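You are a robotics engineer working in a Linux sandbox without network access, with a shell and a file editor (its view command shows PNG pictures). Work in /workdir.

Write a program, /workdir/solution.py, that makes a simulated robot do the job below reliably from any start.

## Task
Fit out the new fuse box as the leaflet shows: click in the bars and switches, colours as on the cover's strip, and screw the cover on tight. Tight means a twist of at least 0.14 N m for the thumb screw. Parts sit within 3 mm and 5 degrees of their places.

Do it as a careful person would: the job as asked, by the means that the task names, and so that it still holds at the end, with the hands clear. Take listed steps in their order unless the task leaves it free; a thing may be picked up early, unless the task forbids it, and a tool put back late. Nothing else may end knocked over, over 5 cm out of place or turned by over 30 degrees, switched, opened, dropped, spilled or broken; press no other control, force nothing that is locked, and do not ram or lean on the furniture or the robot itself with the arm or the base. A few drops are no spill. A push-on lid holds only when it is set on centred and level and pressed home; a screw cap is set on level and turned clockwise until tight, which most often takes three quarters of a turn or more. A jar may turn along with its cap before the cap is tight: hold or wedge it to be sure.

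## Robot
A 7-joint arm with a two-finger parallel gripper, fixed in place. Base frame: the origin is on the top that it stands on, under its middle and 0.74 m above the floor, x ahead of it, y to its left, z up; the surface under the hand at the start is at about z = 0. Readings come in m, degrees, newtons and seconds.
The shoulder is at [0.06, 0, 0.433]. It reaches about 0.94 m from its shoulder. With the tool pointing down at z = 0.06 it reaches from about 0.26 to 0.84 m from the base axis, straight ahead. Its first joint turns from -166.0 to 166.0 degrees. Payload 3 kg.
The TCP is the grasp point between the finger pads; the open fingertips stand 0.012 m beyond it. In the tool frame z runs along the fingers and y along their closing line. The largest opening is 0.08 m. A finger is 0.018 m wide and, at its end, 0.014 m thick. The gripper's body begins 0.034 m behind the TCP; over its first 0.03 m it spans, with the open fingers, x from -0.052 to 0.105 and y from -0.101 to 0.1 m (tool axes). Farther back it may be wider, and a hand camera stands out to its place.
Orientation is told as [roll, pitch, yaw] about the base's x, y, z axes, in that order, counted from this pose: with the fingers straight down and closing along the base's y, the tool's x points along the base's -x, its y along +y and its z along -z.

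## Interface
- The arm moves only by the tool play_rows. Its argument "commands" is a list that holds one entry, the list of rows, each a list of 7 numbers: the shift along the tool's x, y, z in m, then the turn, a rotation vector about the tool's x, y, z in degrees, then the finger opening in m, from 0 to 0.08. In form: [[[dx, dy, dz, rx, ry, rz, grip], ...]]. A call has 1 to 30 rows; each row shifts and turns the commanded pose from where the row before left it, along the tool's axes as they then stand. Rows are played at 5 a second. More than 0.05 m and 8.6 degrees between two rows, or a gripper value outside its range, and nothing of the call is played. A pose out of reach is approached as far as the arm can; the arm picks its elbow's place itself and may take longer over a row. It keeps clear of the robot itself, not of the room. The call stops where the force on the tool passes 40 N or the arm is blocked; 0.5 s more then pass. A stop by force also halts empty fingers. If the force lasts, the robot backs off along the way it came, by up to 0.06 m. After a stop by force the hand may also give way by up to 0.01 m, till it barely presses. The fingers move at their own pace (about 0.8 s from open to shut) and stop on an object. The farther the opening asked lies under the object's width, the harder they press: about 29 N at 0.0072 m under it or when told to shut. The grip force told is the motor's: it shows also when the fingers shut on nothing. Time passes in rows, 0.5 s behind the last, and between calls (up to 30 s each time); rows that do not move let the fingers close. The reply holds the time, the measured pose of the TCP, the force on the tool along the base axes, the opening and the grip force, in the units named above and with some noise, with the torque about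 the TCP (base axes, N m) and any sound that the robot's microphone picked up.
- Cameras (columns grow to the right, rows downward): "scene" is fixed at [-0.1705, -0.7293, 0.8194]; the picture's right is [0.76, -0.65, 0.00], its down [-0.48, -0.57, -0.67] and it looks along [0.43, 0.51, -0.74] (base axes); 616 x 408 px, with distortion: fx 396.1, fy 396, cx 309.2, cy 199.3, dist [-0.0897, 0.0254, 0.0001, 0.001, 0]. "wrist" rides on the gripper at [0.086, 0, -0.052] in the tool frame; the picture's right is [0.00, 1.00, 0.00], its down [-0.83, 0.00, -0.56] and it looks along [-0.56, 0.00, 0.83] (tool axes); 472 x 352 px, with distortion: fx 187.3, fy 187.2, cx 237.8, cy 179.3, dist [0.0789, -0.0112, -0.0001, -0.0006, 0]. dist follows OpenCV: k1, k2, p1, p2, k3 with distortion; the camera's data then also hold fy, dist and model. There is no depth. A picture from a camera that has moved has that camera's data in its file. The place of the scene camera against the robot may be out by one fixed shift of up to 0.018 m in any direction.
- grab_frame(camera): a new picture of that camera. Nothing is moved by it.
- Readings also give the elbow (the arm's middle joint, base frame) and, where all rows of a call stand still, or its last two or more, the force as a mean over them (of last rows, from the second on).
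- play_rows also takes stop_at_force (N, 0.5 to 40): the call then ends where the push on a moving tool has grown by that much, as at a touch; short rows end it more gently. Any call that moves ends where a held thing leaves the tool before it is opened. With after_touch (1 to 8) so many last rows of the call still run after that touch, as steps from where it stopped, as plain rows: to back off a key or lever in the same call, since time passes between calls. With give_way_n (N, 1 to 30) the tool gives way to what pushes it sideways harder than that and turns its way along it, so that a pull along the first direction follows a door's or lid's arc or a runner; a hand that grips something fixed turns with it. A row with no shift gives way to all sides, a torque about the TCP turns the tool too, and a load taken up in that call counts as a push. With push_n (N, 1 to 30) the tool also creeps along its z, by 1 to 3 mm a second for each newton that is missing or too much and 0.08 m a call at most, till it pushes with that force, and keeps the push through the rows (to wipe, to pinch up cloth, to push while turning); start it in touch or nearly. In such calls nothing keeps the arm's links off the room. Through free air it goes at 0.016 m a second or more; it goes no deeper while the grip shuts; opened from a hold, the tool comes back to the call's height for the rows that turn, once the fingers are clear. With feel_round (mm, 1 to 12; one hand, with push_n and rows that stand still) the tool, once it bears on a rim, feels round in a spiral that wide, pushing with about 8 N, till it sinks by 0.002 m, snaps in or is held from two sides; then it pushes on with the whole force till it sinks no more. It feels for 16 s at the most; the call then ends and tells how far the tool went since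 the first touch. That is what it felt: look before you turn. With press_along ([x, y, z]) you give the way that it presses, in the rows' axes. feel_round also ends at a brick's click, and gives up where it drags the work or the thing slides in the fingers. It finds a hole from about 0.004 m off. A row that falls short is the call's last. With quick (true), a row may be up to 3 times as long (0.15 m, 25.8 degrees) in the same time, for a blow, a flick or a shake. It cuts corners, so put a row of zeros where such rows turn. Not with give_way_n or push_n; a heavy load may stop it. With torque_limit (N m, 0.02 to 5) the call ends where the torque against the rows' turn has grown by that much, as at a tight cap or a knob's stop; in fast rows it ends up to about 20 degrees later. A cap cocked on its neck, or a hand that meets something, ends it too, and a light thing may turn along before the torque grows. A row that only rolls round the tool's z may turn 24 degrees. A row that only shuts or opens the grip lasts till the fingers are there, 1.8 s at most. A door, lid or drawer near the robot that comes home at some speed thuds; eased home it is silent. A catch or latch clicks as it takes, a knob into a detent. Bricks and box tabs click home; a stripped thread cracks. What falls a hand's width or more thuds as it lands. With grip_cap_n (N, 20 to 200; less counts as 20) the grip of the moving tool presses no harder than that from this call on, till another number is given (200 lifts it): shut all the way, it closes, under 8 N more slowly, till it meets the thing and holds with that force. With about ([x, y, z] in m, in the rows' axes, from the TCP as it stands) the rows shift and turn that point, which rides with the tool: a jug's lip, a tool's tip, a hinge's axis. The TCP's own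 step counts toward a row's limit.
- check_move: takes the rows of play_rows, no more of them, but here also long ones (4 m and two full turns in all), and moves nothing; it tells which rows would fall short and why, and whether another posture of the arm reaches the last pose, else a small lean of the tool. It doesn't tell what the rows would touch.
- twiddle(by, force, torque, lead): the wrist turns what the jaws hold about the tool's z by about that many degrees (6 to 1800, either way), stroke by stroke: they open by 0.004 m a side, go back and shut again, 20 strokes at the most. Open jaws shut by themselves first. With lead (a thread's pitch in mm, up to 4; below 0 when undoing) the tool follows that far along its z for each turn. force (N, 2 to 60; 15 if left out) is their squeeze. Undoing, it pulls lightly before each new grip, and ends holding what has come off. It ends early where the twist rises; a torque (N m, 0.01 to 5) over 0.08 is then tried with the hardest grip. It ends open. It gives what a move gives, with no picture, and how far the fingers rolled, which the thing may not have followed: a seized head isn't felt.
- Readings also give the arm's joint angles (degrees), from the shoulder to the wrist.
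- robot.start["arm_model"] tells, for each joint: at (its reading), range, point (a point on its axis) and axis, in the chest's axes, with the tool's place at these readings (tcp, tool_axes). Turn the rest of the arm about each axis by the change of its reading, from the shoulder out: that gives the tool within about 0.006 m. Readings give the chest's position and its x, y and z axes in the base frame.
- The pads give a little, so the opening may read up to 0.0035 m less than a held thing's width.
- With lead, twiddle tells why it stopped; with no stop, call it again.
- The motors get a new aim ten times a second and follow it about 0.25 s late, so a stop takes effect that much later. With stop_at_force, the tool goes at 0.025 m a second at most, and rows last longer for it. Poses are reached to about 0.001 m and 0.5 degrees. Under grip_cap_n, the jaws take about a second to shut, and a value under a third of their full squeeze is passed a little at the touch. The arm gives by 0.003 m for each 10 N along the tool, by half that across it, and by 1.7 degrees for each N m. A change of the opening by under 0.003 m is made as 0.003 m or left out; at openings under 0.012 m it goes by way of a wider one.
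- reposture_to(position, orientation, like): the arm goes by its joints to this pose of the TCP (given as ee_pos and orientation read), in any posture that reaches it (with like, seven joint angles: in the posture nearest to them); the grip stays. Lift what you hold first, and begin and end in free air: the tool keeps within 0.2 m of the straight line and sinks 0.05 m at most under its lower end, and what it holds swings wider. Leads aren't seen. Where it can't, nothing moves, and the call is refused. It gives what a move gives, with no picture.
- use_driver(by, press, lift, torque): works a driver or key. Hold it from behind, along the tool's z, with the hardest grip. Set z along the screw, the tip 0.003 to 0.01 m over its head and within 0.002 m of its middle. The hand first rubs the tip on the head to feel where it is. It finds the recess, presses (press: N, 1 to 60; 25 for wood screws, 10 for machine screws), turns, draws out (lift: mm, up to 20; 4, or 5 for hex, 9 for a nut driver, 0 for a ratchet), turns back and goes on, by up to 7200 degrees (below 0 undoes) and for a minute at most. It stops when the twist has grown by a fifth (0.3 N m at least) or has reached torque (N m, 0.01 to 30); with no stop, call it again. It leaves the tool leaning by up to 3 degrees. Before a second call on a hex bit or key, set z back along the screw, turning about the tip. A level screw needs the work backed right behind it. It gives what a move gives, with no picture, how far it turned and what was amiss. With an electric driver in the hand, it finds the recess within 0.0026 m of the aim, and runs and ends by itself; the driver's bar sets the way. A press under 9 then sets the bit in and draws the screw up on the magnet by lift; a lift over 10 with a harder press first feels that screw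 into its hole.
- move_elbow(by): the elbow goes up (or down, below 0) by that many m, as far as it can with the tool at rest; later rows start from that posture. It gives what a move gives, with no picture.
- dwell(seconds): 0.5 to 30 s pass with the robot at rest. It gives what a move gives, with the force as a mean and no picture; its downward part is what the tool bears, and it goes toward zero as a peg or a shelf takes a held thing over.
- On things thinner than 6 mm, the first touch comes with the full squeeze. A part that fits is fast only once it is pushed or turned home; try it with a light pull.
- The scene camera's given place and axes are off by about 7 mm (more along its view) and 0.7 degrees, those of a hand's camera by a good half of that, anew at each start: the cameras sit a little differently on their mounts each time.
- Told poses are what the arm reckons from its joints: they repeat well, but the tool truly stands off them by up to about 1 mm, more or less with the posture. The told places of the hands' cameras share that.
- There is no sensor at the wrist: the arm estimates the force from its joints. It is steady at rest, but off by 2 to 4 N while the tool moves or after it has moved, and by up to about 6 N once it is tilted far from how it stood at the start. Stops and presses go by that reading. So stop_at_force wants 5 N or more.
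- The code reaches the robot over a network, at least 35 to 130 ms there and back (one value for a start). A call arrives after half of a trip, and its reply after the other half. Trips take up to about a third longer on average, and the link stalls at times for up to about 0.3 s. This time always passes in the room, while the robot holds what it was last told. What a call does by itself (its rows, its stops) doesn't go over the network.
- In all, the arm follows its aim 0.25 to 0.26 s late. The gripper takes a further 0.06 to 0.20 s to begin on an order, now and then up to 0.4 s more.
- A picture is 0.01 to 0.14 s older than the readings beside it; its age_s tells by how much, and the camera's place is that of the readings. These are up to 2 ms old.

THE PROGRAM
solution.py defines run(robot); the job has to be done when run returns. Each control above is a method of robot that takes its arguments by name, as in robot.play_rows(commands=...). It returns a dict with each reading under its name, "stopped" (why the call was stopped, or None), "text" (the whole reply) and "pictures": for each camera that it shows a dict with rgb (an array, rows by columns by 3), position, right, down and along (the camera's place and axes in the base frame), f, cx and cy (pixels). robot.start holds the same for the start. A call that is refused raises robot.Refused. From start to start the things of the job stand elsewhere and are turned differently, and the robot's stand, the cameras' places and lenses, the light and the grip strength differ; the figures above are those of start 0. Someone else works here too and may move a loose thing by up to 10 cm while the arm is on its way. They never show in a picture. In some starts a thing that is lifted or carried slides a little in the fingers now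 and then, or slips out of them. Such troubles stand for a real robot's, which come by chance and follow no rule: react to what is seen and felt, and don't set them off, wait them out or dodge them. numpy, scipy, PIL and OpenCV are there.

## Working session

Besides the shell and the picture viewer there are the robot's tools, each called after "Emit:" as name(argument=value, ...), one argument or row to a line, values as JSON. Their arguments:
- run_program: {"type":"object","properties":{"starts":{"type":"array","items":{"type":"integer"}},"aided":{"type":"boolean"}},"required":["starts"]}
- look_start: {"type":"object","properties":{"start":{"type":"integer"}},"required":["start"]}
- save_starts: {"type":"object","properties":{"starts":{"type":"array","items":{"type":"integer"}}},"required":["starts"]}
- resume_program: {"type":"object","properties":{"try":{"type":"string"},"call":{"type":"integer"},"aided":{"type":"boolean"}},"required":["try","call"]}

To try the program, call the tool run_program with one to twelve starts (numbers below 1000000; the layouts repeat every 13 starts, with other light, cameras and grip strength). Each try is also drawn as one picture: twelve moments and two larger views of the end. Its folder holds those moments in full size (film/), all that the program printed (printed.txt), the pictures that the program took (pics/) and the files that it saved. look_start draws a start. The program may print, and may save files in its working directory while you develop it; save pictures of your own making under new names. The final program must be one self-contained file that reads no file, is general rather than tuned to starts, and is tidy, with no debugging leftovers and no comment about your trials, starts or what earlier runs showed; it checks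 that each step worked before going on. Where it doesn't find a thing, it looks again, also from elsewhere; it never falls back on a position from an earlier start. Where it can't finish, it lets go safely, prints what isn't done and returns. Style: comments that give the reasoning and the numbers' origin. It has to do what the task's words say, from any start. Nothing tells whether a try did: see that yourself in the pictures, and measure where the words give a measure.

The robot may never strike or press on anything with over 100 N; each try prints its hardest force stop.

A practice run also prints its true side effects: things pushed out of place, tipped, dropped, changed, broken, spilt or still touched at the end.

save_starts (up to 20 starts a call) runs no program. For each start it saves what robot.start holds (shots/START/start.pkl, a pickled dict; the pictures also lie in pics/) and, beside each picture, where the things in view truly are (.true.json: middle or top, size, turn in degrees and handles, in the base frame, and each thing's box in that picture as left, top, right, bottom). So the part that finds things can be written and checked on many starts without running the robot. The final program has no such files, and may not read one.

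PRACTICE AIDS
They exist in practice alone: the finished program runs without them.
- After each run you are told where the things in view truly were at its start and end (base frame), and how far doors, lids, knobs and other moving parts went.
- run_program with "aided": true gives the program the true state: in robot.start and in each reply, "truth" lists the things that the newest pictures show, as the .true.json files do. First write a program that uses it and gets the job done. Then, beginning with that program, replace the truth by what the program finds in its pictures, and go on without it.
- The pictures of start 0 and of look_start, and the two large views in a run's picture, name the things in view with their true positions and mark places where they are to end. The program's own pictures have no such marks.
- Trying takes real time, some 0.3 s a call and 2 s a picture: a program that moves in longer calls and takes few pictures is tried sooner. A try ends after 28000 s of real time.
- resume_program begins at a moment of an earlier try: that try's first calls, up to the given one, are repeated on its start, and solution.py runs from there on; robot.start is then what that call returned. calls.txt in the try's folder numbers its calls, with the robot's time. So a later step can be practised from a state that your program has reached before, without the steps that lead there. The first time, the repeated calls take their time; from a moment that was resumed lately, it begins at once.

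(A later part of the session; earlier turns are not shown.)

```bash
cd /workdir; cat src/c_vision.py src/d_arm.py
```

```text
# ------------------------------------------------------------------ pictures

class Eye:
    """What all wrist pictures share: the camera's told mount and the correction found for it."""

    def __init__(self, mount):
        self.mount, self.fix, self.calibrated = mount, np.eye(4), False


def camera_pose(picture):
    pose = shift(*np.array(picture['position']) * 1000)
    pose[:3, :3] = Rotation.from_matrix(np.array([picture[k] for k in ('right', 'down', 'along')]).T).as_matrix()
    return pose


class Photo:
    """A wrist picture, scaled so that white is about 1 in each colour."""

    def __init__(self, picture, eye, tcp, opening):
        # The camera's told place strays from the tool's by up to 1 mm with the posture. Moves count from
        # the tool's, so that is used, with the camera's axes, which are told more finely.
        self.eye, self.tool = eye, camera_pose(picture) @ inverse(eye.mount)
        self.tool[:3, 3] = tcp
        self.focal = np.array([picture['f'], picture.get('fy', picture['f'])])
        self.centre = np.array([picture['cx'], picture['cy']])
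        self.lens = np.array(picture.get('dist', np.zeros(5)))[:4]
        # Drawn a little too large, the fingers also cover the blur round their outline.
        self.fingers = Thing('fingers', finger_shape(round(opening), 1.2), self.tool)
        rgb = np.asarray(picture['rgb'], np.float32)
        self.size = np.array(rgb.shape[1::-1])
        # The fingers and the kit are white, so the brightest unclipped pixels give the light's colour.
        pixels = cv2.blur(rgb, (3, 3))[::2, ::2].reshape(-1, 3)
        darkest = np.where(pixels.max(1) < 250, pixels.min(1), 0)
        self.image = rgb / np.median(pixels[darkest >= np.percentile(darkest, 96)], 0).clip(1)

    @property
    def pose(self):
        return self.tool @ self.eye.mount @ self.eye.fix

    def project(self, points):
        local = carry(inverse(self.pose), points)
        x, y = (local[..., k] / np.maximum(local[..., 2], 1e-3) for k in (0, 1))
        r2 = np.minimum(x * x + y * y, 4)
        k1, k2, p1, p2 = self.lens
        radial = 1 + k1 * r2 + k2 * r2 * r2
        return self.centre + self.focal * np.stack([x * radial + 2 * p1 * x * y + p2 * (r2 + 2 * x * x),
                                                    y * radial + 2 * p2 * x * y + p1 * (r2 + 2 * y * y)], -1)

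    def inside(self, pixels, border=3):
        return ((pixels > border) & (pixels < self.size - 1 - border)).all(-1)

    def free_of(self, things):
        """A mask of the pixels that neither the fingers nor these things cover."""
        mask = np.ones(self.image.shape[:2], np.float32)
        for thing in (self.fingers, *things):
            for corners in thing.shape.corners:
                points = carry(thing.pose, corners)
                ahead = carry(inverse(self.pose), points)[:, 2] > 5
                if ahead.sum() > 2:
                    pixels = self.project(points[ahead]).clip(-3000, 3000)
                    cv2.fillConvexPoly(mask, cv2.convexHull(np.round(pixels).astype(np.int32)), 0)
        return mask

    def sample(self, pixels, image=None):
        pixels = pixels.astype(np.float32)
        return cv2.remap(self.image if image is None else image, pixels[..., 0], pixels[..., 1],
                         cv2.INTER_CUBIC, borderMode=cv2.BORDER_REPLICATE)


def hue(rgb):
    """Colours with their brightness taken out."""
    level = rgb.mean(-1, keepdims=True).clip(0)
    return (rgb - level) / (level + .12)


def render(origin, rays, things):
    """Distance, expected colour, surface normal and index of the thing (-1: the table) along each ray."""
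    depth = origin[2] / np.maximum(-rays[:, 2], 1e-3) + 5
    colour, normal = np.tile(TONES['table'], (len(rays), 1)), np.tile((0., 0., 1.), (len(rays), 1))
    which = np.full(len(rays), -1)
    for index, thing in enumerate(things):
        offset = thing.middle - origin
        close = np.nonzero(offset @ offset - np.maximum(rays @ offset, 0) ** 2 < thing.shape.radius ** 2 + 1)[0]
        if len(close):
            reach, plane = thing.shape.trace(carry(inverse(thing.pose), origin), rays[close] @ thing.pose[:3, :3])
            nearer = reach < depth[close]
            hit, plane = close[nearer], plane[nearer]
            depth[hit], which[hit] = reach[nearer], index
            normal[hit] = thing.shape.normals[plane] @ thing.pose[:3, :3].T
            # The light comes from above: sides show about 70 % as bright as tops.
            colour[hit] = thing.shape.tones[plane] * (.7 + .3 * normal[hit, 2:].clip(0))
    return depth, colour, normal, which


class Outline:
    """The edge points of a thing that a photo should show, and how the colour changes across each."""

    def __init__(self, photo, thing, others, spacing=3.0):
        self.photo, self.thing = photo, thing
        shape, origin = thing.shape, photo.pose[:3, 3]
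        points, tangents = carry(thing.pose, shape.points), shape.tangents @ thing.pose[:3, :3].T
        pixels = photo.project(points)
        stretch = np.linalg.norm(photo.project(points + tangents) - pixels, axis=1)
        stride = np.maximum(1, np.round(spacing / EDGE_STEP / np.maximum(stretch, .05)))
        keep = np.nonzero(photo.inside(pixels, 5) & (shape.ranks % stride == 0) & (stretch > .1))[0]
        points, tangents = points[keep], tangents[keep]
        reach = np.linalg.norm(points - origin, axis=1)
        rays = unit(points - origin)
        # One ray to the edge itself and one most of a pixel to either side of it.
        across = unit(np.cross(rays, tangents))
        aside = across * .7 / photo.focal[0]
        depth, colour, normal, which = (part.reshape(3, len(keep), *part.shape[1:]) for part in render(
            origin, unit(np.concatenate([rays, rays - aside, rays + aside])), [thing, photo.fingers, *others]))
        change = colour[2] - colour[1]
        plain = (abs(change).max(1) < .05) & ((normal[1] * normal[2]).sum(1) > .8) & (abs(depth[1] - depth[2]) < 4 + reach / 80)
        blocked = (depth[0] < reach - .8) | ((which != 0) & (depth < reach)).any(0) | (which == 1).any(0)
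        good = ~plain & ~blocked & (which[1:] == 0).any(0)
        self.points, self.tangents = shape.points[keep[good]], shape.tangents[keep[good]]
        # A shadow keeps the hue but can outweigh a small step in brightness.
        step = np.log(colour[2].mean(1) / colour[1].mean(1))[:, None]
        self.across, self.change = across[good], (hue(colour[2]) - hue(colour[1]) + .3 * (step - step.clip(-.35, .35)))[good]
        # Between like colours only shading marks an edge, and it may go either way.
        tones = colour / (.7 + .3 * normal[..., 2:].clip(0))
        self.strong = (np.linalg.norm([tones[2] - tones[1], change], axis=2).min(0) > .27 * tones[1:].mean((0, 2)) + .05)[good]

    def match(self, radius):
        """Look for each edge within radius pixels along its normal."""
        photo, pose = self.photo, self.thing.pose
        points = carry(pose, self.points)
        pixels = photo.project(points)
        along = unit(photo.project(points + self.tangents @ pose[:3, :3].T) - pixels)
        self.normals = along[:, ::-1] * (1, -1)
        self.normals *= np.sign(((photo.project(points + self.across) - pixels) * self.normals).sum(1))[:, None]
        steps = np.arange(-radius - 2.5, radius + 2.51, .5)
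        line = pixels[:, None] + steps[:, None] * self.normals[:, None]
        profile = sum(photo.sample(line + k * along[:, None]) for k in (-1, 0, 1)) / 3
        # The lens blurs light, not pixel values; squaring undoes the gamma that would shift each edge.
        level = profile.mean((1, 2), keepdims=True)
        light, hues = (profile ** 2).mean(2, keepdims=True) / (2 * level * (level + .3) + .01), hue(profile)
        # The camera blurs hue more than brightness, so hue is compared over three pixels, brightness over one.
        fine = light[:, 4:-2] - light[:, 2:-4]
        slope = fine + .5 * (hues[:, 6:] - hues[:, :-6])
        wanted = (slope * unit(self.change)[:, None]).sum(2)
        slope = np.where(self.strong[:, None], wanted + np.minimum(wanted, abs(fine[..., 0])), np.linalg.norm(slope, axis=2))
        before, peak, after, steps = slope[:, :-2], slope[:, 1:-1], slope[:, 2:], steps[4:-4]
        merit = np.where((peak >= before) & (peak > after), peak * np.exp(-.5 * (steps / (.6 * radius)) ** 2), -1)
        best = np.arange(len(points)), merit.argmax(1)
        before, peak, after = before[best], peak[best], after[best]
        self.offsets = steps[best[1]] + .25 * (before - after) / np.minimum(before - 2 * peak + after, -1e-6)
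        self.found = (merit[best] > 0) & (peak > .03)
        self.weights = self.found * np.where(self.strong, 1, .4) * np.clip(peak / .15, 0, 1)
        self.targets = pixels + self.offsets[:, None] * self.normals

    def equations(self):
        """Misses in pixels and their rates of change with the thing's and the camera's six motions."""
        photo, pose = self.photo, self.thing.pose
        points = carry(pose, self.points)
        pixels = photo.project(points)
        pull = np.stack([((photo.project(points + step) - pixels) * self.normals).sum(1) * 10
                         for step in np.eye(3) / 10], 1)
        rates = [np.c_[push, np.radians(np.cross(local, push))] for push, local in (
            (pull @ pose[:3, :3], self.points), (-pull @ photo.pose[:3, :3], carry(inverse(photo.pose), points)))]
        return ((pixels - self.targets) * self.normals).sum(1), *rates


# How far each of a thing's six motions (mm and degrees, in the base frame) is expected to be off.
ON_TABLE = (30, 30, .02, .02, .02, 15)


def fit(things, photos, others=(), slack=ON_TABLE, radii=(5, 3, 2, 2), calibrate=False, frame=np.eye(4)):
    """Move the things (and, to calibrate, the camera on its mount) until their edges lie on those in the photos.

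    slack counts along the axes of frame. Returns for each thing the share of its clear edges
    that was found within a pixel, and their number."""
    eye, count = photos[0].eye, len(things)
    homes = [thing.pose for thing in things]
    stiffness = np.r_[np.tile(1 / np.array(slack, float) ** 2, count), np.array([8., 8, 8, 1, 1, 1]) ** -2 if calibrate else [1e9] * 6]
    axes = [np.kron(np.eye(2), home[:3, :3].T @ frame[:3, :3]) for home in homes]
    start, state = eye.fix, np.zeros(6 * count + 6)
    for index, radius in enumerate(radii):
        if index in (0, len(radii) // 2):
            outlines = [(k, Outline(photo, thing, [t for t in (*things, *others) if t is not thing]))
                        for k, thing in enumerate(things) for photo in photos
                        if photo.inside(photo.project(carry(thing.pose, thing.shape.points[::20]))).any()]
            outlines = [(k, outline) for k, outline in outlines if len(outline.points)]
        for _, outline in outlines:
            outline.match(radius)
        for _ in range(3):
            matrix, vector = np.diag(stiffness), stiffness * state
            for k, outline in outlines:
                miss, own, camera = outline.equations()
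                rates = np.c_[own @ axes[k], camera]
                # Neighbouring points err alike, so each counts as good to about a pixel only.
                weights = outline.weights / (1 + (miss / max(.4, radius / 4)) ** 2)
                slots = np.r_[6 * k:6 * k + 6, 6 * count:6 * count + 6]
                matrix[np.ix_(slots, slots)] += rates.T @ (rates * weights[:, None])
                vector[slots] += rates.T @ (miss * weights)
            state -= np.linalg.solve(matrix, vector)
            for k, thing in enumerate(things):
                thing.pose = homes[k] @ untwist(axes[k] @ state[6 * k:6 * k + 6])
            if calibrate:
                eye.fix = start @ untwist(state[-6:])
    hits, totals = np.zeros(count), np.zeros(count)
    for k, outline in outlines:
        outline.match(2)
        hits[k] += (outline.strong & outline.found & (abs(outline.offsets) < 1)).sum()
        totals[k] += outline.strong.sum()
    return hits / np.maximum(totals, 1), totals


def shade(rgb):
    """Colours as brightness and two hue numbers, weighted so that a shadow changes them little."""
    level = rgb.mean(-1).clip(0) + .15
    return np.stack([.4 * np.log(level), (rgb[..., 0] - rgb[..., 1]) / level, (rgb[..., 1] - rgb[..., 2]) / level], -1)


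def affinity(rgb, tone):
    """1 for the tone, 0 for the table's colour and for others as far from it."""
    wanted = shade(np.array(TONES[tone]) * .9)
    return (1.2 - np.linalg.norm(shade(rgb) - wanted, axis=-1)
            / np.linalg.norm(shade(np.array(TONES['table']) * .9) - wanted)).clip(0, 1)


def colours_of(thing, tone, photos, others):
    """The colours that each photo shows where the thing should have this tone."""
    steps = np.arange(-thing.shape.radius, thing.shape.radius, max(1.5, thing.shape.radius / 30))
    found = []
    for photo in photos:
        origin = photo.pose[:3, 3]
        right = unit(np.cross(thing.middle - origin, photo.pose[:3, 1]))
        points = thing.middle + steps[:, None, None] * unit(np.cross(thing.middle - origin, right)) + steps[:, None] * right
        pixels = photo.project(points)
        inside = photo.inside(pixels)
        if inside.any():
            _, colour, _, which = render(origin, unit(points[inside] - origin), [thing, photo.fingers, *others])
            chosen = (which == 0) & (abs(unit(colour) - unit(np.array(TONES[tone]))).max(1) < 1e-4)
            if chosen.sum() > 8:
                found.append(photo.sample(pixels)[inside][chosen])
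    return found


def hue_cost(samples, tone):
    """How badly the colours seen fit a tone. Glare adds white, so the most colourful view counts."""
    def tint(rgb):
        return np.stack([rgb[..., 0] - rgb[..., 1], rgb[..., 1] - rgb[..., 2]], -1) / (rgb.mean(-1, keepdims=True) + .2)
    seen = max((tint(colours).mean(0) for colours in samples), key=np.linalg.norm, default=np.zeros(2))
    strength = min(np.linalg.norm(seen) / .25, 1)
    if tone == 'black':
        return strength
    return (1 - strength) * .7 + min(strength * np.linalg.norm(unit(seen) - unit(tint(np.array(TONES[tone])))), 1.2)


def square_grid(centre, count, cell, z):
    steps = np.arange(-count, count + 1) * cell
    x, y = np.meshgrid(centre[0] + steps, centre[1] + steps)
    return np.stack([x, y, np.full_like(x, z)], -1)


def traits(rgb, tone):
    """Three numbers for each pixel: how like the tone it is, and the direction of any edge through it.

    Directions are doubled, so an edge reads the same whichever side the shadow darkens."""
    rgb = np.float32(rgb)
    across, down = (cv2.Sobel(shade(cv2.GaussianBlur(rgb, (0, 0), .6)) * np.float32((1.6, 1, 1)), -1, *order, scale=1 / 8) for order in ((1, 0), (0, 1)))
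    xx, yy, xy = ((a * b).sum(-1) for a, b in ((across, across), (down, down), (across, down)))
    strength = xx + yy + .05 ** 2
    return cv2.GaussianBlur(np.float32(np.stack([.6 * affinity(rgb, tone), (xx - yy) / strength, 2 * xy / strength], -1)), (0, 0), 1)


class Finder:
    """Looks for a model at every turn about z: photos are laid flat at its height and correlated with it as drawn."""

    def __init__(self, model, photos, others):
        self.model, self.tone = model, model.shape.tone
        # Standing upright, the kit's parts look nearly the same after half a turn.
        self.yaws = range(0, 180 if model.pose[2, 2] > .99 else 360, 10)
        points = carry(model.pose, model.shape.points)
        self.level = min(.75 * points[:, 2].max(), 52) if points[:, 2].max() < 150 else 0
        self.extent = np.linalg.norm(points[points[:, 2] < 100, :2], axis=1).max() + 20
        self.cell = float(np.clip(self.extent / 22, 3, 9))
        self.layers = [(photo, photo.free_of(others), cv2.GaussianBlur(photo.image, (0, 0), self.cell / 6))
                       for photo in photos]

    def peaks(self, centre, reach):
        """Scores and poses of the best matches within reach of centre."""
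        half, span = math.ceil(self.extent / self.cell) + 2, math.ceil(reach / self.cell)
        grid, patch = (square_grid(centre, count, self.cell, self.level) for count in (half + span, half))
        views = []
        for photo, mask, image in self.layers:
            pixels = photo.project(grid)
            free = cv2.erode(np.float32(photo.sample(pixels, mask) * photo.inside(pixels) > .5), np.ones((3, 3)))
            origin = photo.pose[:3, 3]
            steepness = -unit(grid[half + span, half + span] - origin)[2]
            if free.mean() * steepness > .08:
                views.append((free.mean() * steepness ** 2, origin, free, free[..., None] * traits(photo.sample(pixels, image), self.tone)))
        views = sorted(views, key=lambda view: -view[0])[:3]
        # A tile without the tone, or without edges, holds nothing.
        if not any(((seen[..., 0] > .2) & (np.hypot(seen[..., 1], seen[..., 2]) > .3))[half // 2:-half // 2, half // 2:-half // 2].sum() > 15
                   for *_, seen in views):
            return []

        def slide(image, kernel):
            return cv2.matchTemplate(image, kernel, cv2.TM_CCORR)

        best, best_yaw = np.zeros((2, 2 * span + 1, 2 * span + 1))
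        for yaw in self.yaws:
            thing = self.model.at(upright(*centre[:2], yaw) @ self.model.pose)
            joint = seen_spread = drawn_spread = whole = 0
            for _, origin, free, seen in views:
                _, colour, _, which = render(origin, unit(patch - origin).reshape(-1, 3), [thing])
                drawn = traits(colour.reshape(patch.shape) * .9, self.tone)
                # Only a band along the model's edges counts; its plain faces may bear print.
                rim = np.minimum(*(cv2.dilate(np.float32(part), np.ones((5, 5))) for part in (
                    (which == 0).reshape(patch.shape[:2]), np.hypot(drawn[..., 1], drawn[..., 2]) > .1)))
                drawn[..., 0] -= (drawn[..., 0] * rim).sum() / max(rim.sum(), 1)
                drawn *= rim[..., None]
                count, power = slide(free, rim) + 1e-3, (drawn * drawn).sum(-1)
                total = slide(seen[..., 0].copy(), rim)
                joint += slide(seen, drawn) - total * slide(free, drawn[..., 0].copy()) / count
                seen_spread += slide((seen * seen).sum(-1), rim) - total * total / count + .02 * count
                drawn_spread += slide(free, power)
                whole = max(whole, power.sum())
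            # The added share of one whole view keeps a glimpse of a corner from scoring high.
            score = joint / np.sqrt(seen_spread.clip(1e-3) * (drawn_spread.clip(0) + .3 * whole + 1e-3))
            best_yaw[score > best] = yaw
            best = np.maximum(best, score)
        rows, columns = np.nonzero((best == cv2.dilate(best, np.ones((5, 5)))) & (best > .25))
        return [(best[r, c], upright(*grid[r + half, c + half, :2], best_yaw[r, c]) @ self.model.pose)
                for r, c in zip(rows, columns)]

    def search(self, centre, reach):
        """The same over a wide area, tile by tile, since the view of a thing changes with its place."""
        tile = min(reach, 1.4 * self.extent)
        steps = np.arange(-round(reach / tile / 2 - .01), round(reach / tile / 2 - .01) + 1) * 2 * tile
        found = [peak for x in steps for y in steps if math.hypot(x, y) < reach + tile
                 for peak in self.peaks((centre[0] + x, centre[1] + y), tile)]
        return sorted(found, key=lambda peak: -peak[0])


# ------------------------------------------------------------------ the arm

FINGERS_DOWN = turn(y=180)
SHOULDER = np.array([60.0, 0.0, 433.0])


class Trouble(Exception):
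    """A step did not work as planned."""


def tool_pose(x, y, z, yaw, lean=0.0):
    """Fingers down, turned by yaw; a lean above 0 swings the camera's side of the hand up."""
    return upright(x, y, yaw, z) @ turn(y=lean) @ FINGERS_DOWN


def to_polar(pose):
    """A tool pose as seen from the first joint: azimuth, radius, height, tilt (2 numbers), spin.

    The spin is about the last joint's angle, negated, which runs from -119 to 209 degrees."""
    x, y, z = pose[:3, 3] - SHOULDER * (1, 1, 0)
    azimuth = math.degrees(math.atan2(y, x))
    local = turn(z=-azimuth) @ pose @ FINGERS_DOWN
    axis = np.cross((0, 0, 1), local[:3, 2])
    tilt = unit(axis) * math.degrees(math.atan2(np.linalg.norm(axis), local[2, 2]))
    return np.array([azimuth, math.hypot(x, y), z, tilt[0], tilt[1], wrap(yaw_of(turn(*-tilt) @ local), 45)])


def from_polar(polar):
    azimuth, radius, z, tilt_x, tilt_y, spin = polar
    return (shift(*SHOULDER[:2]) @ turn(z=azimuth) @ shift(radius, 0, z) @ turn(tilt_x, tilt_y)
            @ turn(z=spin) @ FINGERS_DOWN)


def ease(pose):
    """How far inside the arm's reach a tool pose lies (about mm; below 0: outside).

    In the arm's model the wrist's centre lies 207 behind the TCP and 88 to the shoulder's side,
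    and the elbow's range keeps it between 170 and 712 from the shoulder."""
    wrist = carry(pose, (0, 0, -206.8)) - SHOULDER
    along = wrist @ pose[:3, 2]
    span = math.hypot(along, math.sqrt(max(wrist @ wrist - along ** 2, 0)) - 88.3)
    spin = to_polar(pose)[5]
    return min(span - 172, 2 * (710 - span), 2 * (spin + 105), 2 * (195 - spin))


def straight(start, goal, step=45.0):
    distance, angle = apart(start, goal)
    count = max(1, math.ceil(distance / step), math.ceil(angle / 8))
    return [blend(start, goal, k / count) for k in range(1, count + 1)]


def arc(start, goal):
    """Poses from start to goal round the first joint, within the limits of a row (50 mm, 8.6 degrees)."""
    a, b = to_polar(start), to_polar(goal)
    for count in itertools.count(max(1, math.ceil(apart(start, goal)[1] / 8.3))):
        poses = [from_polar(a + (b - a) * k / count) for k in range(1, count)] + [goal]
        if (np.max([apart(p, q) for p, q in zip([start] + poses, poses)], 0) < (47, 8.3)).all():
            return poses


class Arm:
    """The robot's controls in terms of absolute tool poses in mm."""

    def __init__(self, robot):
        self.robot = robot
        self.read(robot.start)
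        self.aim, self.grip = self.pose, self.width

    def read(self, reply):
        self.reply = reply
        self.pose = shift(*np.array(reply['ee_pos']) * 1000)
        self.pose[:3, :3] = Rotation.from_euler('xyz', reply['orientation'], degrees=True).as_matrix()
        self.pose = self.pose @ FINGERS_DOWN
        self.width = reply['width'] * 1000
        self.heard = str(reply.get('heard') or '')

    def rows(self, poses, start):
        steps = [twist(inverse(a) @ b) for a, b in zip([start] + poses, poses)]
        return [[*(float(v) for v in np.round(step[:3] / 1000, 6)),
                 *(float(v) for v in np.where(abs(step[3:]) > 1e-4, step[3:], 0)), self.grip / 1000] for step in steps]

    def play(self, poses, **options):
        """Go through the poses; tells whether the last one was reached."""
        heard = ''
        for first in range(0, len(poses), 30):
            part = poses[first:first + 30]
            self.read(self.robot.play_rows(commands=[self.rows(part, self.aim)], **options))
            self.heard = heard = heard + self.heard
            distance, angle = apart(part[-1], self.pose)
            if self.reply['stopped'] or distance > 4 or angle > 3:
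                self.aim = self.pose
                return False
            # Rows count from the commanded pose, on which the arm lands with some scatter,
            # so a reading corrects the reckoned aim only in part.
            self.aim = blend(part[-1], self.pose, .25)
        return True

    def can(self, poses):
        picked = poses[::-math.ceil(len(poses) / 30)][::-1]
        return 'fall short' not in self.robot.check_move(commands=[self.rows(picked, self.aim)])['text']

    def go(self, goal, step=45.0, **options):
        return self.play(straight(self.aim, goal, step), **options)

    def settle(self, goal):
        """The arm lands some 0.3 mm off, differently each time; go again until it is nearer than that."""
        for _ in range(4):
            if np.linalg.norm((self.pose - goal)[:2, 3]) < .3:
                break
            self.go(goal)

    def press(self, force, rows=8, **options):
        """Creep straight down until the tool pushes with this force."""
        down = [float(v) for v in -self.aim[2, :3].round(4)]
        self.play([self.aim] * rows, push_n=force, press_along=down, **options)
        self.aim = self.pose

    def lift_elbow(self):
        """A leaning grip swings the elbow out and down, where it stays; the third joint shows it."""
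        if abs(self.reply['joint angles'][2]) > 25:
            self.read(self.robot.move_elbow(by=.3))

    def open(self, opening):
        self.grip = float(opening)
        self.play([self.aim])
```

```bash
cd /workdir; cat src/e_bench.py src/f_plan.py
```

```text
# ------------------------------------------------------------------ what lies on the bench

NARROW, WIDE, SCREW, RACK = 'breaker', 'wide switch', 'thumb screw', 'screw rack'
# The leaflet's list of parts: colour and width in modules of each switch.
SWITCHES = [('red', 2), ('purple', 2), ('green', 1), ('yellow', 1), ('orange', 1), *[('black', 1)] * 2, *[('blue', 1)] * 3]
# One model for each kind of thing, as it stands at the start, and how many the kit has.
MODELS = {model.name: model for model in (
    Thing('box', box_shape(), np.eye(4)), Thing('cover', cover_shape(), np.eye(4)),
    Thing('leaflet', leaflet_shape(), turn(x=60)), Thing(RACK, rack_shape(), np.eye(4)),
    Thing('neutral bar', bar_shape('blue'), np.eye(4)), Thing('earth bar', bar_shape('green'), np.eye(4)),
    Thing('busbar', busbar_shape(), np.eye(4)), Thing(WIDE, breaker_shape(2), np.eye(4)),
    Thing(NARROW, breaker_shape(1), np.eye(4)), Thing(SCREW, screw_shape(), np.eye(4)))}
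KIT = {**dict.fromkeys(MODELS, 1), WIDE: 2, NARROW: 8, SCREW: 0}
RACK_HOLES = [shift(x, 0, 8) for x in (-25, 25)]


def evidence(share, count):
    """Above 1 for a real thing; clutter matches up to half of a model's edges."""
    return (share - .46) * math.sqrt(min(count, 100))


def in_view(thing, photos, others):
    """The share of a thing (of the leaflet: of its lower half) that at least one of the photos has a free view of."""
    points = carry(thing.pose, thing.shape.points[::7])
    points, seen = points[points[:, 2] < 140], False
    for photo in photos:
        rays = points - photo.pose[:3, 3]
        depth = render(photo.pose[:3, 3], unit(rays), others)[0]
        seen |= photo.inside(photo.project(points), 12) & (depth > np.linalg.norm(rays, axis=1))
    return seen.mean()


def candidates(model, photos, others, centre, reach, most=6):
    """Things like the model that the photos show round centre, each with the evidence for it."""
    found, eye = [], photos[0].eye
    finder, fix = Finder(model, photos, others), eye.fix
    coarse = round(finder.cell * 1.3)
    # One long edge, such as the table's, fits any model whose other edges are out of view.
    poses = [pose for _, pose in finder.search(centre, reach) if in_view(model.at(pose), photos, others) > .65]
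    for pose in poses[:most]:
        if finder.cell > 5:
            pose = max(finder.peaks(pose[:2, 3], 40), key=lambda peak: peak[0], default=(0, pose))[1]
        for flip in (0, 180) if len(finder.yaws) < 36 else (0,):
            thing = model.at(pose @ turn(z=flip))
            (share,), (count,) = fit([thing], photos, others, radii=(coarse, .7 * coarse, 4, 3, 2, 2), calibrate=not eye.calibrated)
            if evidence(share, count) > 1 and not any(overlap(thing, other) for other in others) and in_view(thing, photos, others) > .6:
                colours = colours_of(thing, model.shape.tone, photos, others)
                if colours and np.median(affinity(np.concatenate(colours), model.shape.tone)) > .3:
                    found.append((evidence(share, count), thing))
            eye.fix = fix
    return sorted(found, key=lambda pair: -pair[0])


class Bench:
    """The loose things that have been found, kept up to date from wrist photos.

    A part that has been fitted becomes part of the box's shape."""

    def __init__(self):
        self.things, self.wanted = [], dict(KIT)

    def named(self, *names):
        return [thing for thing in self.things if thing.name in names]

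    @property
    def box(self):
        return self.named('box')[0]

    @property
    def tall(self):
        """What reaches into the height of travel."""
        return [STAND] + self.named('leaflet') + [bar for bar in self.named('busbar') if abs(bar.pose[2, 0]) > .9]

    def but(self, *things):
        return [STAND] + [thing for thing in self.things if thing not in things and not thing.lost]

    def missing(self, names=KIT):
        return [name for name in names if len(self.named(name)) < self.wanted[name]]

    def discover(self, names, photos, centre=(400, 0), reach=700):
        """Add what the photos show of the kinds still missing, the surest first."""
        found = [pair for name in self.missing(names) for pair in candidates(
            MODELS[name], photos, self.but(), centre, reach, 4 + 5 * (self.wanted[name] - len(self.named(name))))]
        for _, thing in sorted(found, key=lambda pair: -pair[0]):
            if self.missing([thing.name]) and not any(overlap(thing, other) for other in self.but()):
                # A bar looks the same from both ends; as it is laid out, it points the way that the box does.
                if thing.name in BAR_SEATS and thing.pose[:3, 0] @ self.box.pose[:3, 0] < 0:
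                    thing.pose = thing.pose @ turn(z=180)
                self.things.append(thing)
                self.note_colour(thing, photos)
                if thing.name == RACK:
                    self.things += [MODELS[SCREW].at(thing.pose @ hole) for hole in RACK_HOLES]

    def note_colour(self, thing, photos):
        if thing.name in (NARROW, WIDE):
            thing.colours += colours_of(thing, 'paint', photos, self.but(thing))

    def refresh(self, thing, photos):
        """Fit a thing anew. True if it is seen, False if it is gone, None if the photos can't tell."""
        others, tries = self.but(thing), []
        for flip in (0, 180) if thing.name in (NARROW, WIDE) and thing.pose[2, 2] > .9 else (0,):
            moved = thing.at(thing.pose @ turn(z=flip))
            (share,), (count,) = fit([moved], photos, others, (5, 5, .02, .02, .02, 4), (8, 5, 3, 2, 2))
            tries.append((share, count, moved.pose))
        share, count, pose = max(tries, key=lambda one: one[0])
        # Where a thing is expected, less will do than in a search.
        if evidence(share + .15, count) > 1:
            thing.pose = pose
            self.note_colour(thing, photos)
            return True
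        return False if count > 30 and share < .33 else None

    def join(self, thing, pose, shape=None):
        self.things.remove(thing)
        self.wanted[thing.name] -= 1
        self.box.shape = self.box.shape.joined(shape or thing.shape, pose)


class Table:
    """Where a thing may be set down: among the things that stand on the table, and on like wood near them."""
    CELL = 10

    def __init__(self, things, photos):
        self.grid = square_grid((350, 0), 80, self.CELL, 0)
        feet = np.concatenate([carry(thing.pose, thing.shape.vertices) for thing in things])
        among = cv2.fillConvexPoly(np.zeros(self.grid.shape[:2], np.uint8), cv2.convexHull(self.cells(feet[feet[:, 2] < 20])), 1)
        views, votes = np.zeros((2, *among.shape))
        hues = [shade(photo.sample(photo.project(self.grid), cv2.blur(photo.image, (3, 3))))[..., 1:] for photo in photos]
        seen = [photo.inside(photo.project(self.grid)) & (photo.sample(photo.project(self.grid), photo.free_of([STAND, *things])) > .9)
                for photo in photos]
        wood = np.median(np.concatenate([hue[mask & (among > 0)] for hue, mask in zip(hues, seen)]), 0)
        for hue, mask in zip(hues, seen):
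            views += mask
            votes += mask & (np.linalg.norm(hue - wood, axis=-1) < .5 * np.linalg.norm(wood))
        bare = cv2.medianBlur(np.uint8((votes > .6 * views) | among), 5) & cv2.dilate(among, np.ones((41, 41)))
        for thing in things:
            if thing.name == 'leaflet':
                # It stands at the back, where a wall may be near.
                bare[(self.grid - thing.pose[:3, 3]) @ unit(thing.pose[:3, 1] * (1, 1, 0)) > 60] = 0
        self.mask = cv2.erode(bare, np.ones((3, 3)))

    def cells(self, points):
        return np.round((points[:, :2] - self.grid[0, 0, :2]) / self.CELL).astype(np.int32).clip(0, len(self.grid) - 1)

    def bears(self, thing):
        """Whether the middle two thirds of the thing lie over the table."""
        columns, rows = self.cells(thing.middle + (carry(thing.pose, thing.shape.vertices) - thing.middle) * .7).T
        return self.mask[rows, columns].all()


def read_strip(cover, photos, others):
    """The switches' colours and places along the rail, as the cover's strip shows them."""
    colours = [colour for colour, modules in SWITCHES for _ in range(modules)]
    places = (np.arange(len(colours)) - (len(colours) - 1) / 2) * MODULE
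    costs = []
    for x in places:
        patch = Thing('patch', Shape([label(x - 6.5, x + 6.5, STRIP_Y - 2.5, STRIP_Y + 2.5, COVER_TOP, 'paint')]), cover.pose)
        samples = colours_of(patch, 'paint', photos, others)
        if not samples:
            return None
        costs.append([hue_cost(samples, colour) for colour in colours])
    order = [colours[k] for k in linear_sum_assignment(costs)[1]]
    slots = []
    while order:
        colour, modules = order[0], dict(SWITCHES)[order[0]]
        if order[:modules] != [colour] * modules:
            return None
        slots.append((colour, modules, places[:modules].mean()))
        order, places = order[modules:], places[modules:]
    return slots


# ------------------------------------------------------------------ planning

# The tool's pose in the thing's frame, the thing's width there, and the opening to come with.
# A light part turns square to the jaws as they shut, so they may come askew: by so much, in the tool's frame.
Grip = collections.namedtuple('Grip', 'pose width opening skew', defaults=[np.eye(4)])
# The toggles of fitted switches and the stand's plate reach up to 100.
CLEAR_Z = 108.0
BARS = ('neutral bar', 'earth bar')

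# How each part is held to be fitted: TCP, width, and the opening at which it is let go in the box.
# A switch is held by its nose, a little to its free side, so that the fingers pass the last one's nose.
# The busbar's body lies too near the rail for a finger, so it is held by its middle pin.
FITTING = {**dict.fromkeys((NARROW, WIDE), ((-2.5, 0, 58), 45, 54)), **dict.fromkeys(BARS, ((0, 0, 22), 12, 15)),
           'busbar': ((0, 0, 29), 1.2, 5), 'cover': ((0, HANDLE_Y, 47), 10, 15), SCREW: ((0, 0, 32), 21.4, 28)}
# All pairs of faces by which a thing can be moved: their middle, the axis that they face along, their distance.
PINCHES = {
    **{name: [(0, 0, 56, 'y', 45), (0, 33, 22, 'z', 44)] + [(0, y, z, 'x', width) for y, z in ((0, 50), (0, 30), (-25, 28), (25, 28))]
       for name, width in ((NARROW, 17.7), (WIDE, 35.7))},
    **dict.fromkeys(BARS, [pinch for x in (0, -32, 32) for pinch in ((x, 0, 10, 'y', 12), (x, 0, 14.5, 'z', 29))] + [(0, 0, 33, 'x', 74)]),
    'busbar': [pinch for x in (0, -36, 36, -72, 72) for pinch in ((x, 0, 10, 'y', 12), (x, 0, 11.5, 'z', 23))]
    + [(x, 0, 23, 'y', 1.2) for x in range(-54, 55, MODULE)],
    SCREW: [(0, 0, 24, 'y', 21.4)],
    'cover': [(x, HANDLE_Y, 43, 'y', 10) for x in (0, -35, 35)] + [(x, 54.2, 28, 'y', 61.6) for x in (0, -70, 70)]
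    + [(x, y, 28, 'x', 41) for x in (-129.5, 129.5) for y in (-11, 11)],
    'box': [(x, y, 38, 'y', 3) for x in range(-120, 121, 30) for y in (-83.5, 83.5)]
    + [(x, 0, 69, axis, 15.6) for x in (-POST_X, POST_X) for axis in 'xy']}
# How a part can come to rest, besides standing.
TUMBLES = {**dict.fromkeys((NARROW, WIDE, *BAR_SEATS), [turn(y=90), turn(y=-90), turn(x=90), turn(x=-90)]),
           SCREW: [turn(y=66), turn(y=90), turn(y=180)]}


def hand(tool, opening):
    return [Thing('fingers', finger_shape(round(opening)), tool), Thing('palm', PALM, tool)]


def fitting_grips(thing):
    point, width, least = FITTING[thing.name]
    return [Grip(tool_pose(*point, yaw), width, opening) for yaw in range(0, 360, 30 if thing.name == SCREW else 180)
            for opening in (width + 16, least)]


def pinches(thing, steepest=35):
    """All grips from above, leaning about the closing line by up to so many degrees."""
    closing = dict(x=turn(z=90), y=np.eye(4), z=turn(x=90))
    grips = [Grip(shift(*point) @ closing[axis] @ turn(y=lean) @ FINGERS_DOWN @ turn(z=flip), width, min(width + 14, 80))
             for *point, axis, width in PINCHES[thing.name] for lean in range(-180, 180, 5) for flip in (0, 180)]
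    return [grip for grip in grips if -(thing.pose @ grip.pose)[2, 2] > math.cos(math.radians(steepest))
            and abs((thing.pose @ grip.pose)[2, 1]) < .45]


def skewed(thing, grips):
    """The grips with the jaws turned 20 degrees about the vertical, or tipped by 12."""
    for grip in grips:
        up = (thing.pose @ grip.pose)[2, :3]
        for skew in (20 * up, -20 * up, *np.cross((12 * up, -12 * up), (0, 1, 0))):
            yield grip._replace(skew=turn(*skew), opening=min(grip.opening + 8, 80))


def backed_off(thing, grips, *postures):
    """The grips, each moved along the fingers, or up, as far as the thing itself and the table require."""
    for grip in grips:
        down = -(thing.pose @ grip.pose)[2, :3]
        for back, up in ((0, 0), (4, 0), (0, 4), (8, 0), (0, 8), (12, 0), (0, 11)):
            offset = shift(*-down * up) @ shift(z=-back)
            tools = [thing.pose @ grip.pose @ grip.skew @ offset] + [one.pose @ grip.pose @ offset for one in postures]
            if all(lowest(hand(tool, grip.opening)) > 1.5 for tool in tools) and room(hand(tools[0], grip.opening), [thing], 3) > 1.5:
                yield grip._replace(pose=grip.pose @ offset, skew=inverse(offset) @ grip.skew @ offset)
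                break


def raised(tool, opening, load=None):
    """The tool's pose lifted until hand and load (given in the tool's frame) clear all that lies on the bench."""
    parts = hand(tool, opening) + ([load.at(tool @ load.pose)] if load else [])
    return shift(z=max(0, CLEAR_Z - lowest(parts))) @ tool


def above(thing, tool, opening):
    """The same for the empty hand over a thing that may stand taller."""
    return shift(z=max(0, thing.bounds[1][2] + 8 - CLEAR_Z)) @ raised(tool, opening)


def leeway(thing, grip, others, lifted=True):
    """With how much to spare (about mm, up to 20) the hand gets down to this grip and up again."""
    tool, load = thing.pose @ grip.pose @ grip.skew, thing.at(inverse(grip.pose)) if lifted else None
    top = raised(tool, grip.opening, load)
    spare = min(ease(tool), ease(top), 20)
    if spare > 0:
        fingers, palm = hand(tool, grip.opening)
        # The arm keeps its hand some 25 mm from its own stand.
        spare = min(spare, 4 * room([fingers], others, 5), 10 * lowest([fingers, palm]), 2 * (room([palm], others, 12) - 2),
                    gap(palm, STAND, 45) - 25)
    if spare > 0 and lifted:
        overhanging = [other for other in others if other.name in ('stand', 'leaflet')]
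        spare = min(spare, 2 * room([thing.at(shift(z=z) @ thing.pose) for z in (0, 50, 100)], overhanging, 12) - 4)
    return spare


def seat_leeway(thing, grip, seat, tall):
    """The same at the thing's seat; a screw may go in at any turn."""
    turns = (yaw_of(grip.pose @ FINGERS_DOWN) + flip for flip in (0, 180)) if thing.name == SCREW else (0,)
    return max(leeway(thing.at(seat @ turn(z=-yaw)), grip, tall) for yaw in turns)


def direct_grips(thing, seat, others, tall):
    """The grips that both take a part from where it lies and fit it, the roomiest first, each with its leeway."""
    rated = [(leeway(thing, grip, others), grip) for grip in fitting_grips(thing) if thing.pose[2, 2] > .96]
    rated = [(min(spare, 10 + seat_leeway(thing, grip, seat, tall)), grip) for spare, grip in rated if spare > 3]
    return sorted((pair for pair in rated if pair[0] > 3), key=lambda pair: -pair[0] - ease(thing.pose @ pair[1].pose) / 1000
                  - pair[1].opening / 10)


def route(start, goal, opening, load, tall):
    """Poses from start up, across and down to goal, clear of the stand and the leaflet; None if there are none."""
    first, last = raised(start, opening, load), raised(goal, opening, load)
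    middle = (to_polar(first) + to_polar(last)) / 2
    least_ease = min(0, ease(first) - 1)

    def clear(tool):
        parts = hand(tool, opening) + ([load.at(tool @ load.pose)] if load else [])
        return ease(tool) > least_ease and lowest(parts) > CLEAR_Z - 4 and room(parts, tall, 6) > 4

    for rise, radius in itertools.product((0, 50, 130, 200), (max(middle[1], 300), 340, 400, 290)):
        between = from_polar([middle[0], radius, max(first[2, 3], last[2, 3]) + rise, *middle[3:]])
        across = arc(first, between) + arc(between, last)
        if all(map(clear, across)):
            # Repeated poses keep the lagging arm from cutting the corners.
            return straight(start, first) + [first] + across + [last] + straight(last, goal)
    return None


def resting(model, tumble):
    """The model tumbled over, with its middle above the origin and its lowest point on the table."""
    tumbled = model.at(tumble)
    return model.at(shift(*-tumbled.middle[:2], -tumbled.bounds[0][2]) @ tumble)


def free_spots(posture, near, yaws, others, table):
    """A resting thing moved to places on the table with room round it, the nearest first."""
    points = square_grid(near, 22, 30, 0).reshape(-1, 3)[:, :2]
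    for point in points[np.argsort(np.linalg.norm(points - near[:2], axis=1))]:
        if 280 < np.linalg.norm(point - SHOULDER[:2]) < 720:
            for yaw in yaws:
                placed = posture.at(upright(*point, yaw) @ posture.pose)
                if table.bears(placed) and room([placed], others, 16) > 15:
                    yield placed


def carrying_grips(thing, posture, others, askew=False):
    """Grips that take a part from where it lies and can leave it in this posture, the best first."""
    def lean(grip):
        return max((one.pose @ grip.pose)[2, 2] for one in (thing, posture))

    def awkwardness(spare, grip):
        # A part held far from its middle tends to swing.
        return 40 * lean(grip) - spare + np.linalg.norm(grip.pose[:3, 3] - thing.shape.middle) / 5

    grips = [grip for grip in pinches(thing, 52) if lean(grip) < -.6]
    rated = [(leeway(thing, grip, others), grip) for grip in backed_off(thing, skewed(thing, grips) if askew else grips, posture)]
    return [grip for spare, grip in sorted(rated, key=lambda pair: awkwardness(*pair)) if spare > 2]


def carries(thing, seat, others, keep_out, table, tall):
    """Ways to carry a part to a free spot from which it can be fitted: grips, and the part as set down.

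    The hand can roll a fallen part by a quarter turn, and only about its closing line. Where that doesn't
    stand it up, it is first rolled on to another face or, failing that, moved to where it can be rolled."""
    def fits(placed):
        return any(spare > 14 for spare, _ in direct_grips(placed, seat, later, tall))

    def rolls(placed, postures):
        return any(ease(placed.pose @ grip.pose) > 80 for posture in postures for grip in carrying_grips(placed, posture, others))

    later, standing = others + list(keep_out), thing.at(np.eye(4))
    aims, yaws = [(standing, fits)], (0, 30, -30, 60, -60, 90)
    if thing.pose[2, 2] < .9:
        rests = [resting(thing, tumble) for tumble in TUMBLES[thing.name] if tumble[2, :3] @ thing.pose[2, :3] < .9]
        aims += [(rest, lambda placed: rolls(placed, [standing])) for rest in rests]
        aims.append((resting(thing, thing.pose), lambda placed: rolls(placed, [standing, *rests])))
        yaws += (180, 135, -135, -90)
    for askew, (posture, suits) in itertools.product((False, True), aims):
        grips = carrying_grips(thing, posture, others, askew)[:12]
        spots = free_spots(posture, thing.middle, yaw_of(seat) + np.array(yaws), later, table)
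        ways = (([grip for grip in grips if leeway(placed, grip._replace(skew=np.eye(4)), others) > 5], placed)
                for placed in itertools.islice(spots, 1500 if grips else 0))
        # A few ways, not next in line, in case the arm refuses the first.
        yield from itertools.islice((way for way in ways if way[0] and suits(way[1])), 0, 15, 7)


def sweep(thing, legs):
    """The thing at steps along a slide."""
    ends = np.cumsum(legs, 0)
    return [thing.at(shift(*end - leg * share) @ thing.pose) for leg, end in zip(legs, ends) for share in (.75, .5, .25, 0)]


def drag_grips(thing, leg, others):
    """Grips to slide a thing by. A pull through its middle, from the leading side, doesn't turn it."""
    def awkwardness(grip):
        tool = thing.pose @ grip.pose
        lever = tool[:3, 3] - thing.middle
        return abs(np.cross(lever, unit(leg))[2]) - .3 * lever @ unit(leg) + 100 * (1 + tool[2, 2]) - min(ease(tool), 60) / 4

    for grip in backed_off(thing, sorted(pinches(thing), key=awkwardness)):
        if all(leeway(moved, grip, others, False) > 2 for moved in (thing, *sweep(thing, [leg])[::-2])):
            yield grip


def slides(thing, merit, fixed, loose, table):
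    """Ways to slide a large thing over the table, the best first: one or two legs, and the parts in their way."""
    step = 20 * thing.pose[:3, :2] * [[1], [1], [0]]
    # Keep 25 mm from what has to stay and 12 mm from other parts, or at least come no nearer.
    margins = {other: min(25 if other in fixed else 12, gap(thing, other) - 1) for other in fixed + loose}

    @functools.cache
    def meets(cell):
        moved = thing.at(shift(*step @ cell) @ thing.pose)
        return {other for other, margin in margins.items() if gap(moved, other, margin + 1) < margin}

    ways = []
    for goal in itertools.product(range(-11, 12), repeat=2):
        moved = thing.at(shift(*step @ goal) @ thing.pose)
        if table.bears(moved) and meets(goal).isdisjoint(fixed) and (worth := merit(moved.pose)) > 0:
            for via in {(0, 0), (goal[0], 0), (0, goal[1])}:
                cells = np.r_[np.linspace((0, 0), via, 12), np.linspace(via, goal, 12)].round().astype(int)
                met = set().union(*(meets(tuple(cell)) for cell in cells))
                legs = [step @ leg for leg in (via, np.subtract(goal, via)) if np.any(leg)]
                if legs and met.isdisjoint(fixed):
                    bother = sum(6 if other.name in (NARROW, WIDE) else 2 for other in met)
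                    ways.append((worth - bother - sum(2 + .03 * np.linalg.norm(leg) for leg in legs), legs, met))
    for _, legs, met in sorted(ways, key=lambda way: -way[0])[:25]:
        starts = [thing, sweep(thing, legs)[3]]
        if all(next(drag_grips(start, leg, [o for o in fixed + loose if o not in met]), None) for start, leg in zip(starts, legs)):
            yield legs, sorted(met, key=lambda other: -other.shape.radius)


def bar_seat(name):
    return shift(*BAR_SEATS[name][:2], FLOOR)


# The places in the box that bound all the work on it.
KEY_SEATS = [*((name, bar_seat(name)) for name in BAR_SEATS), *((NARROW, shift(x, 0, ON_RAIL)) for x in (0, -99, 99)),
             ('cover', shift(z=RIM)), *((SCREW, shift(x, 0, POST_TOP)) for x in (-POST_X, POST_X))]


def usual_seat(thing):
    return next(seat for name, seat in KEY_SEATS if name == thing.name.replace(WIDE, NARROW))


def box_merit(pose, tall):
    """How well the arm reaches all over a box at this pose, from the height of travel as well."""
    worst = 25
    for name, seat in KEY_SEATS:
        point, _, opening = FITTING[name]
        tool = max((pose @ seat @ tool_pose(*point, yaw) for yaw in (0, 180)), key=ease)
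        worst = min(worst, ease(tool), ease(shift(z=CLEAR_Z - seat[2, 3]) @ tool))
        if worst > 0:
            worst = min(worst, 4 * (room(hand(tool, opening), tall, 14) - 4))
    return worst
```

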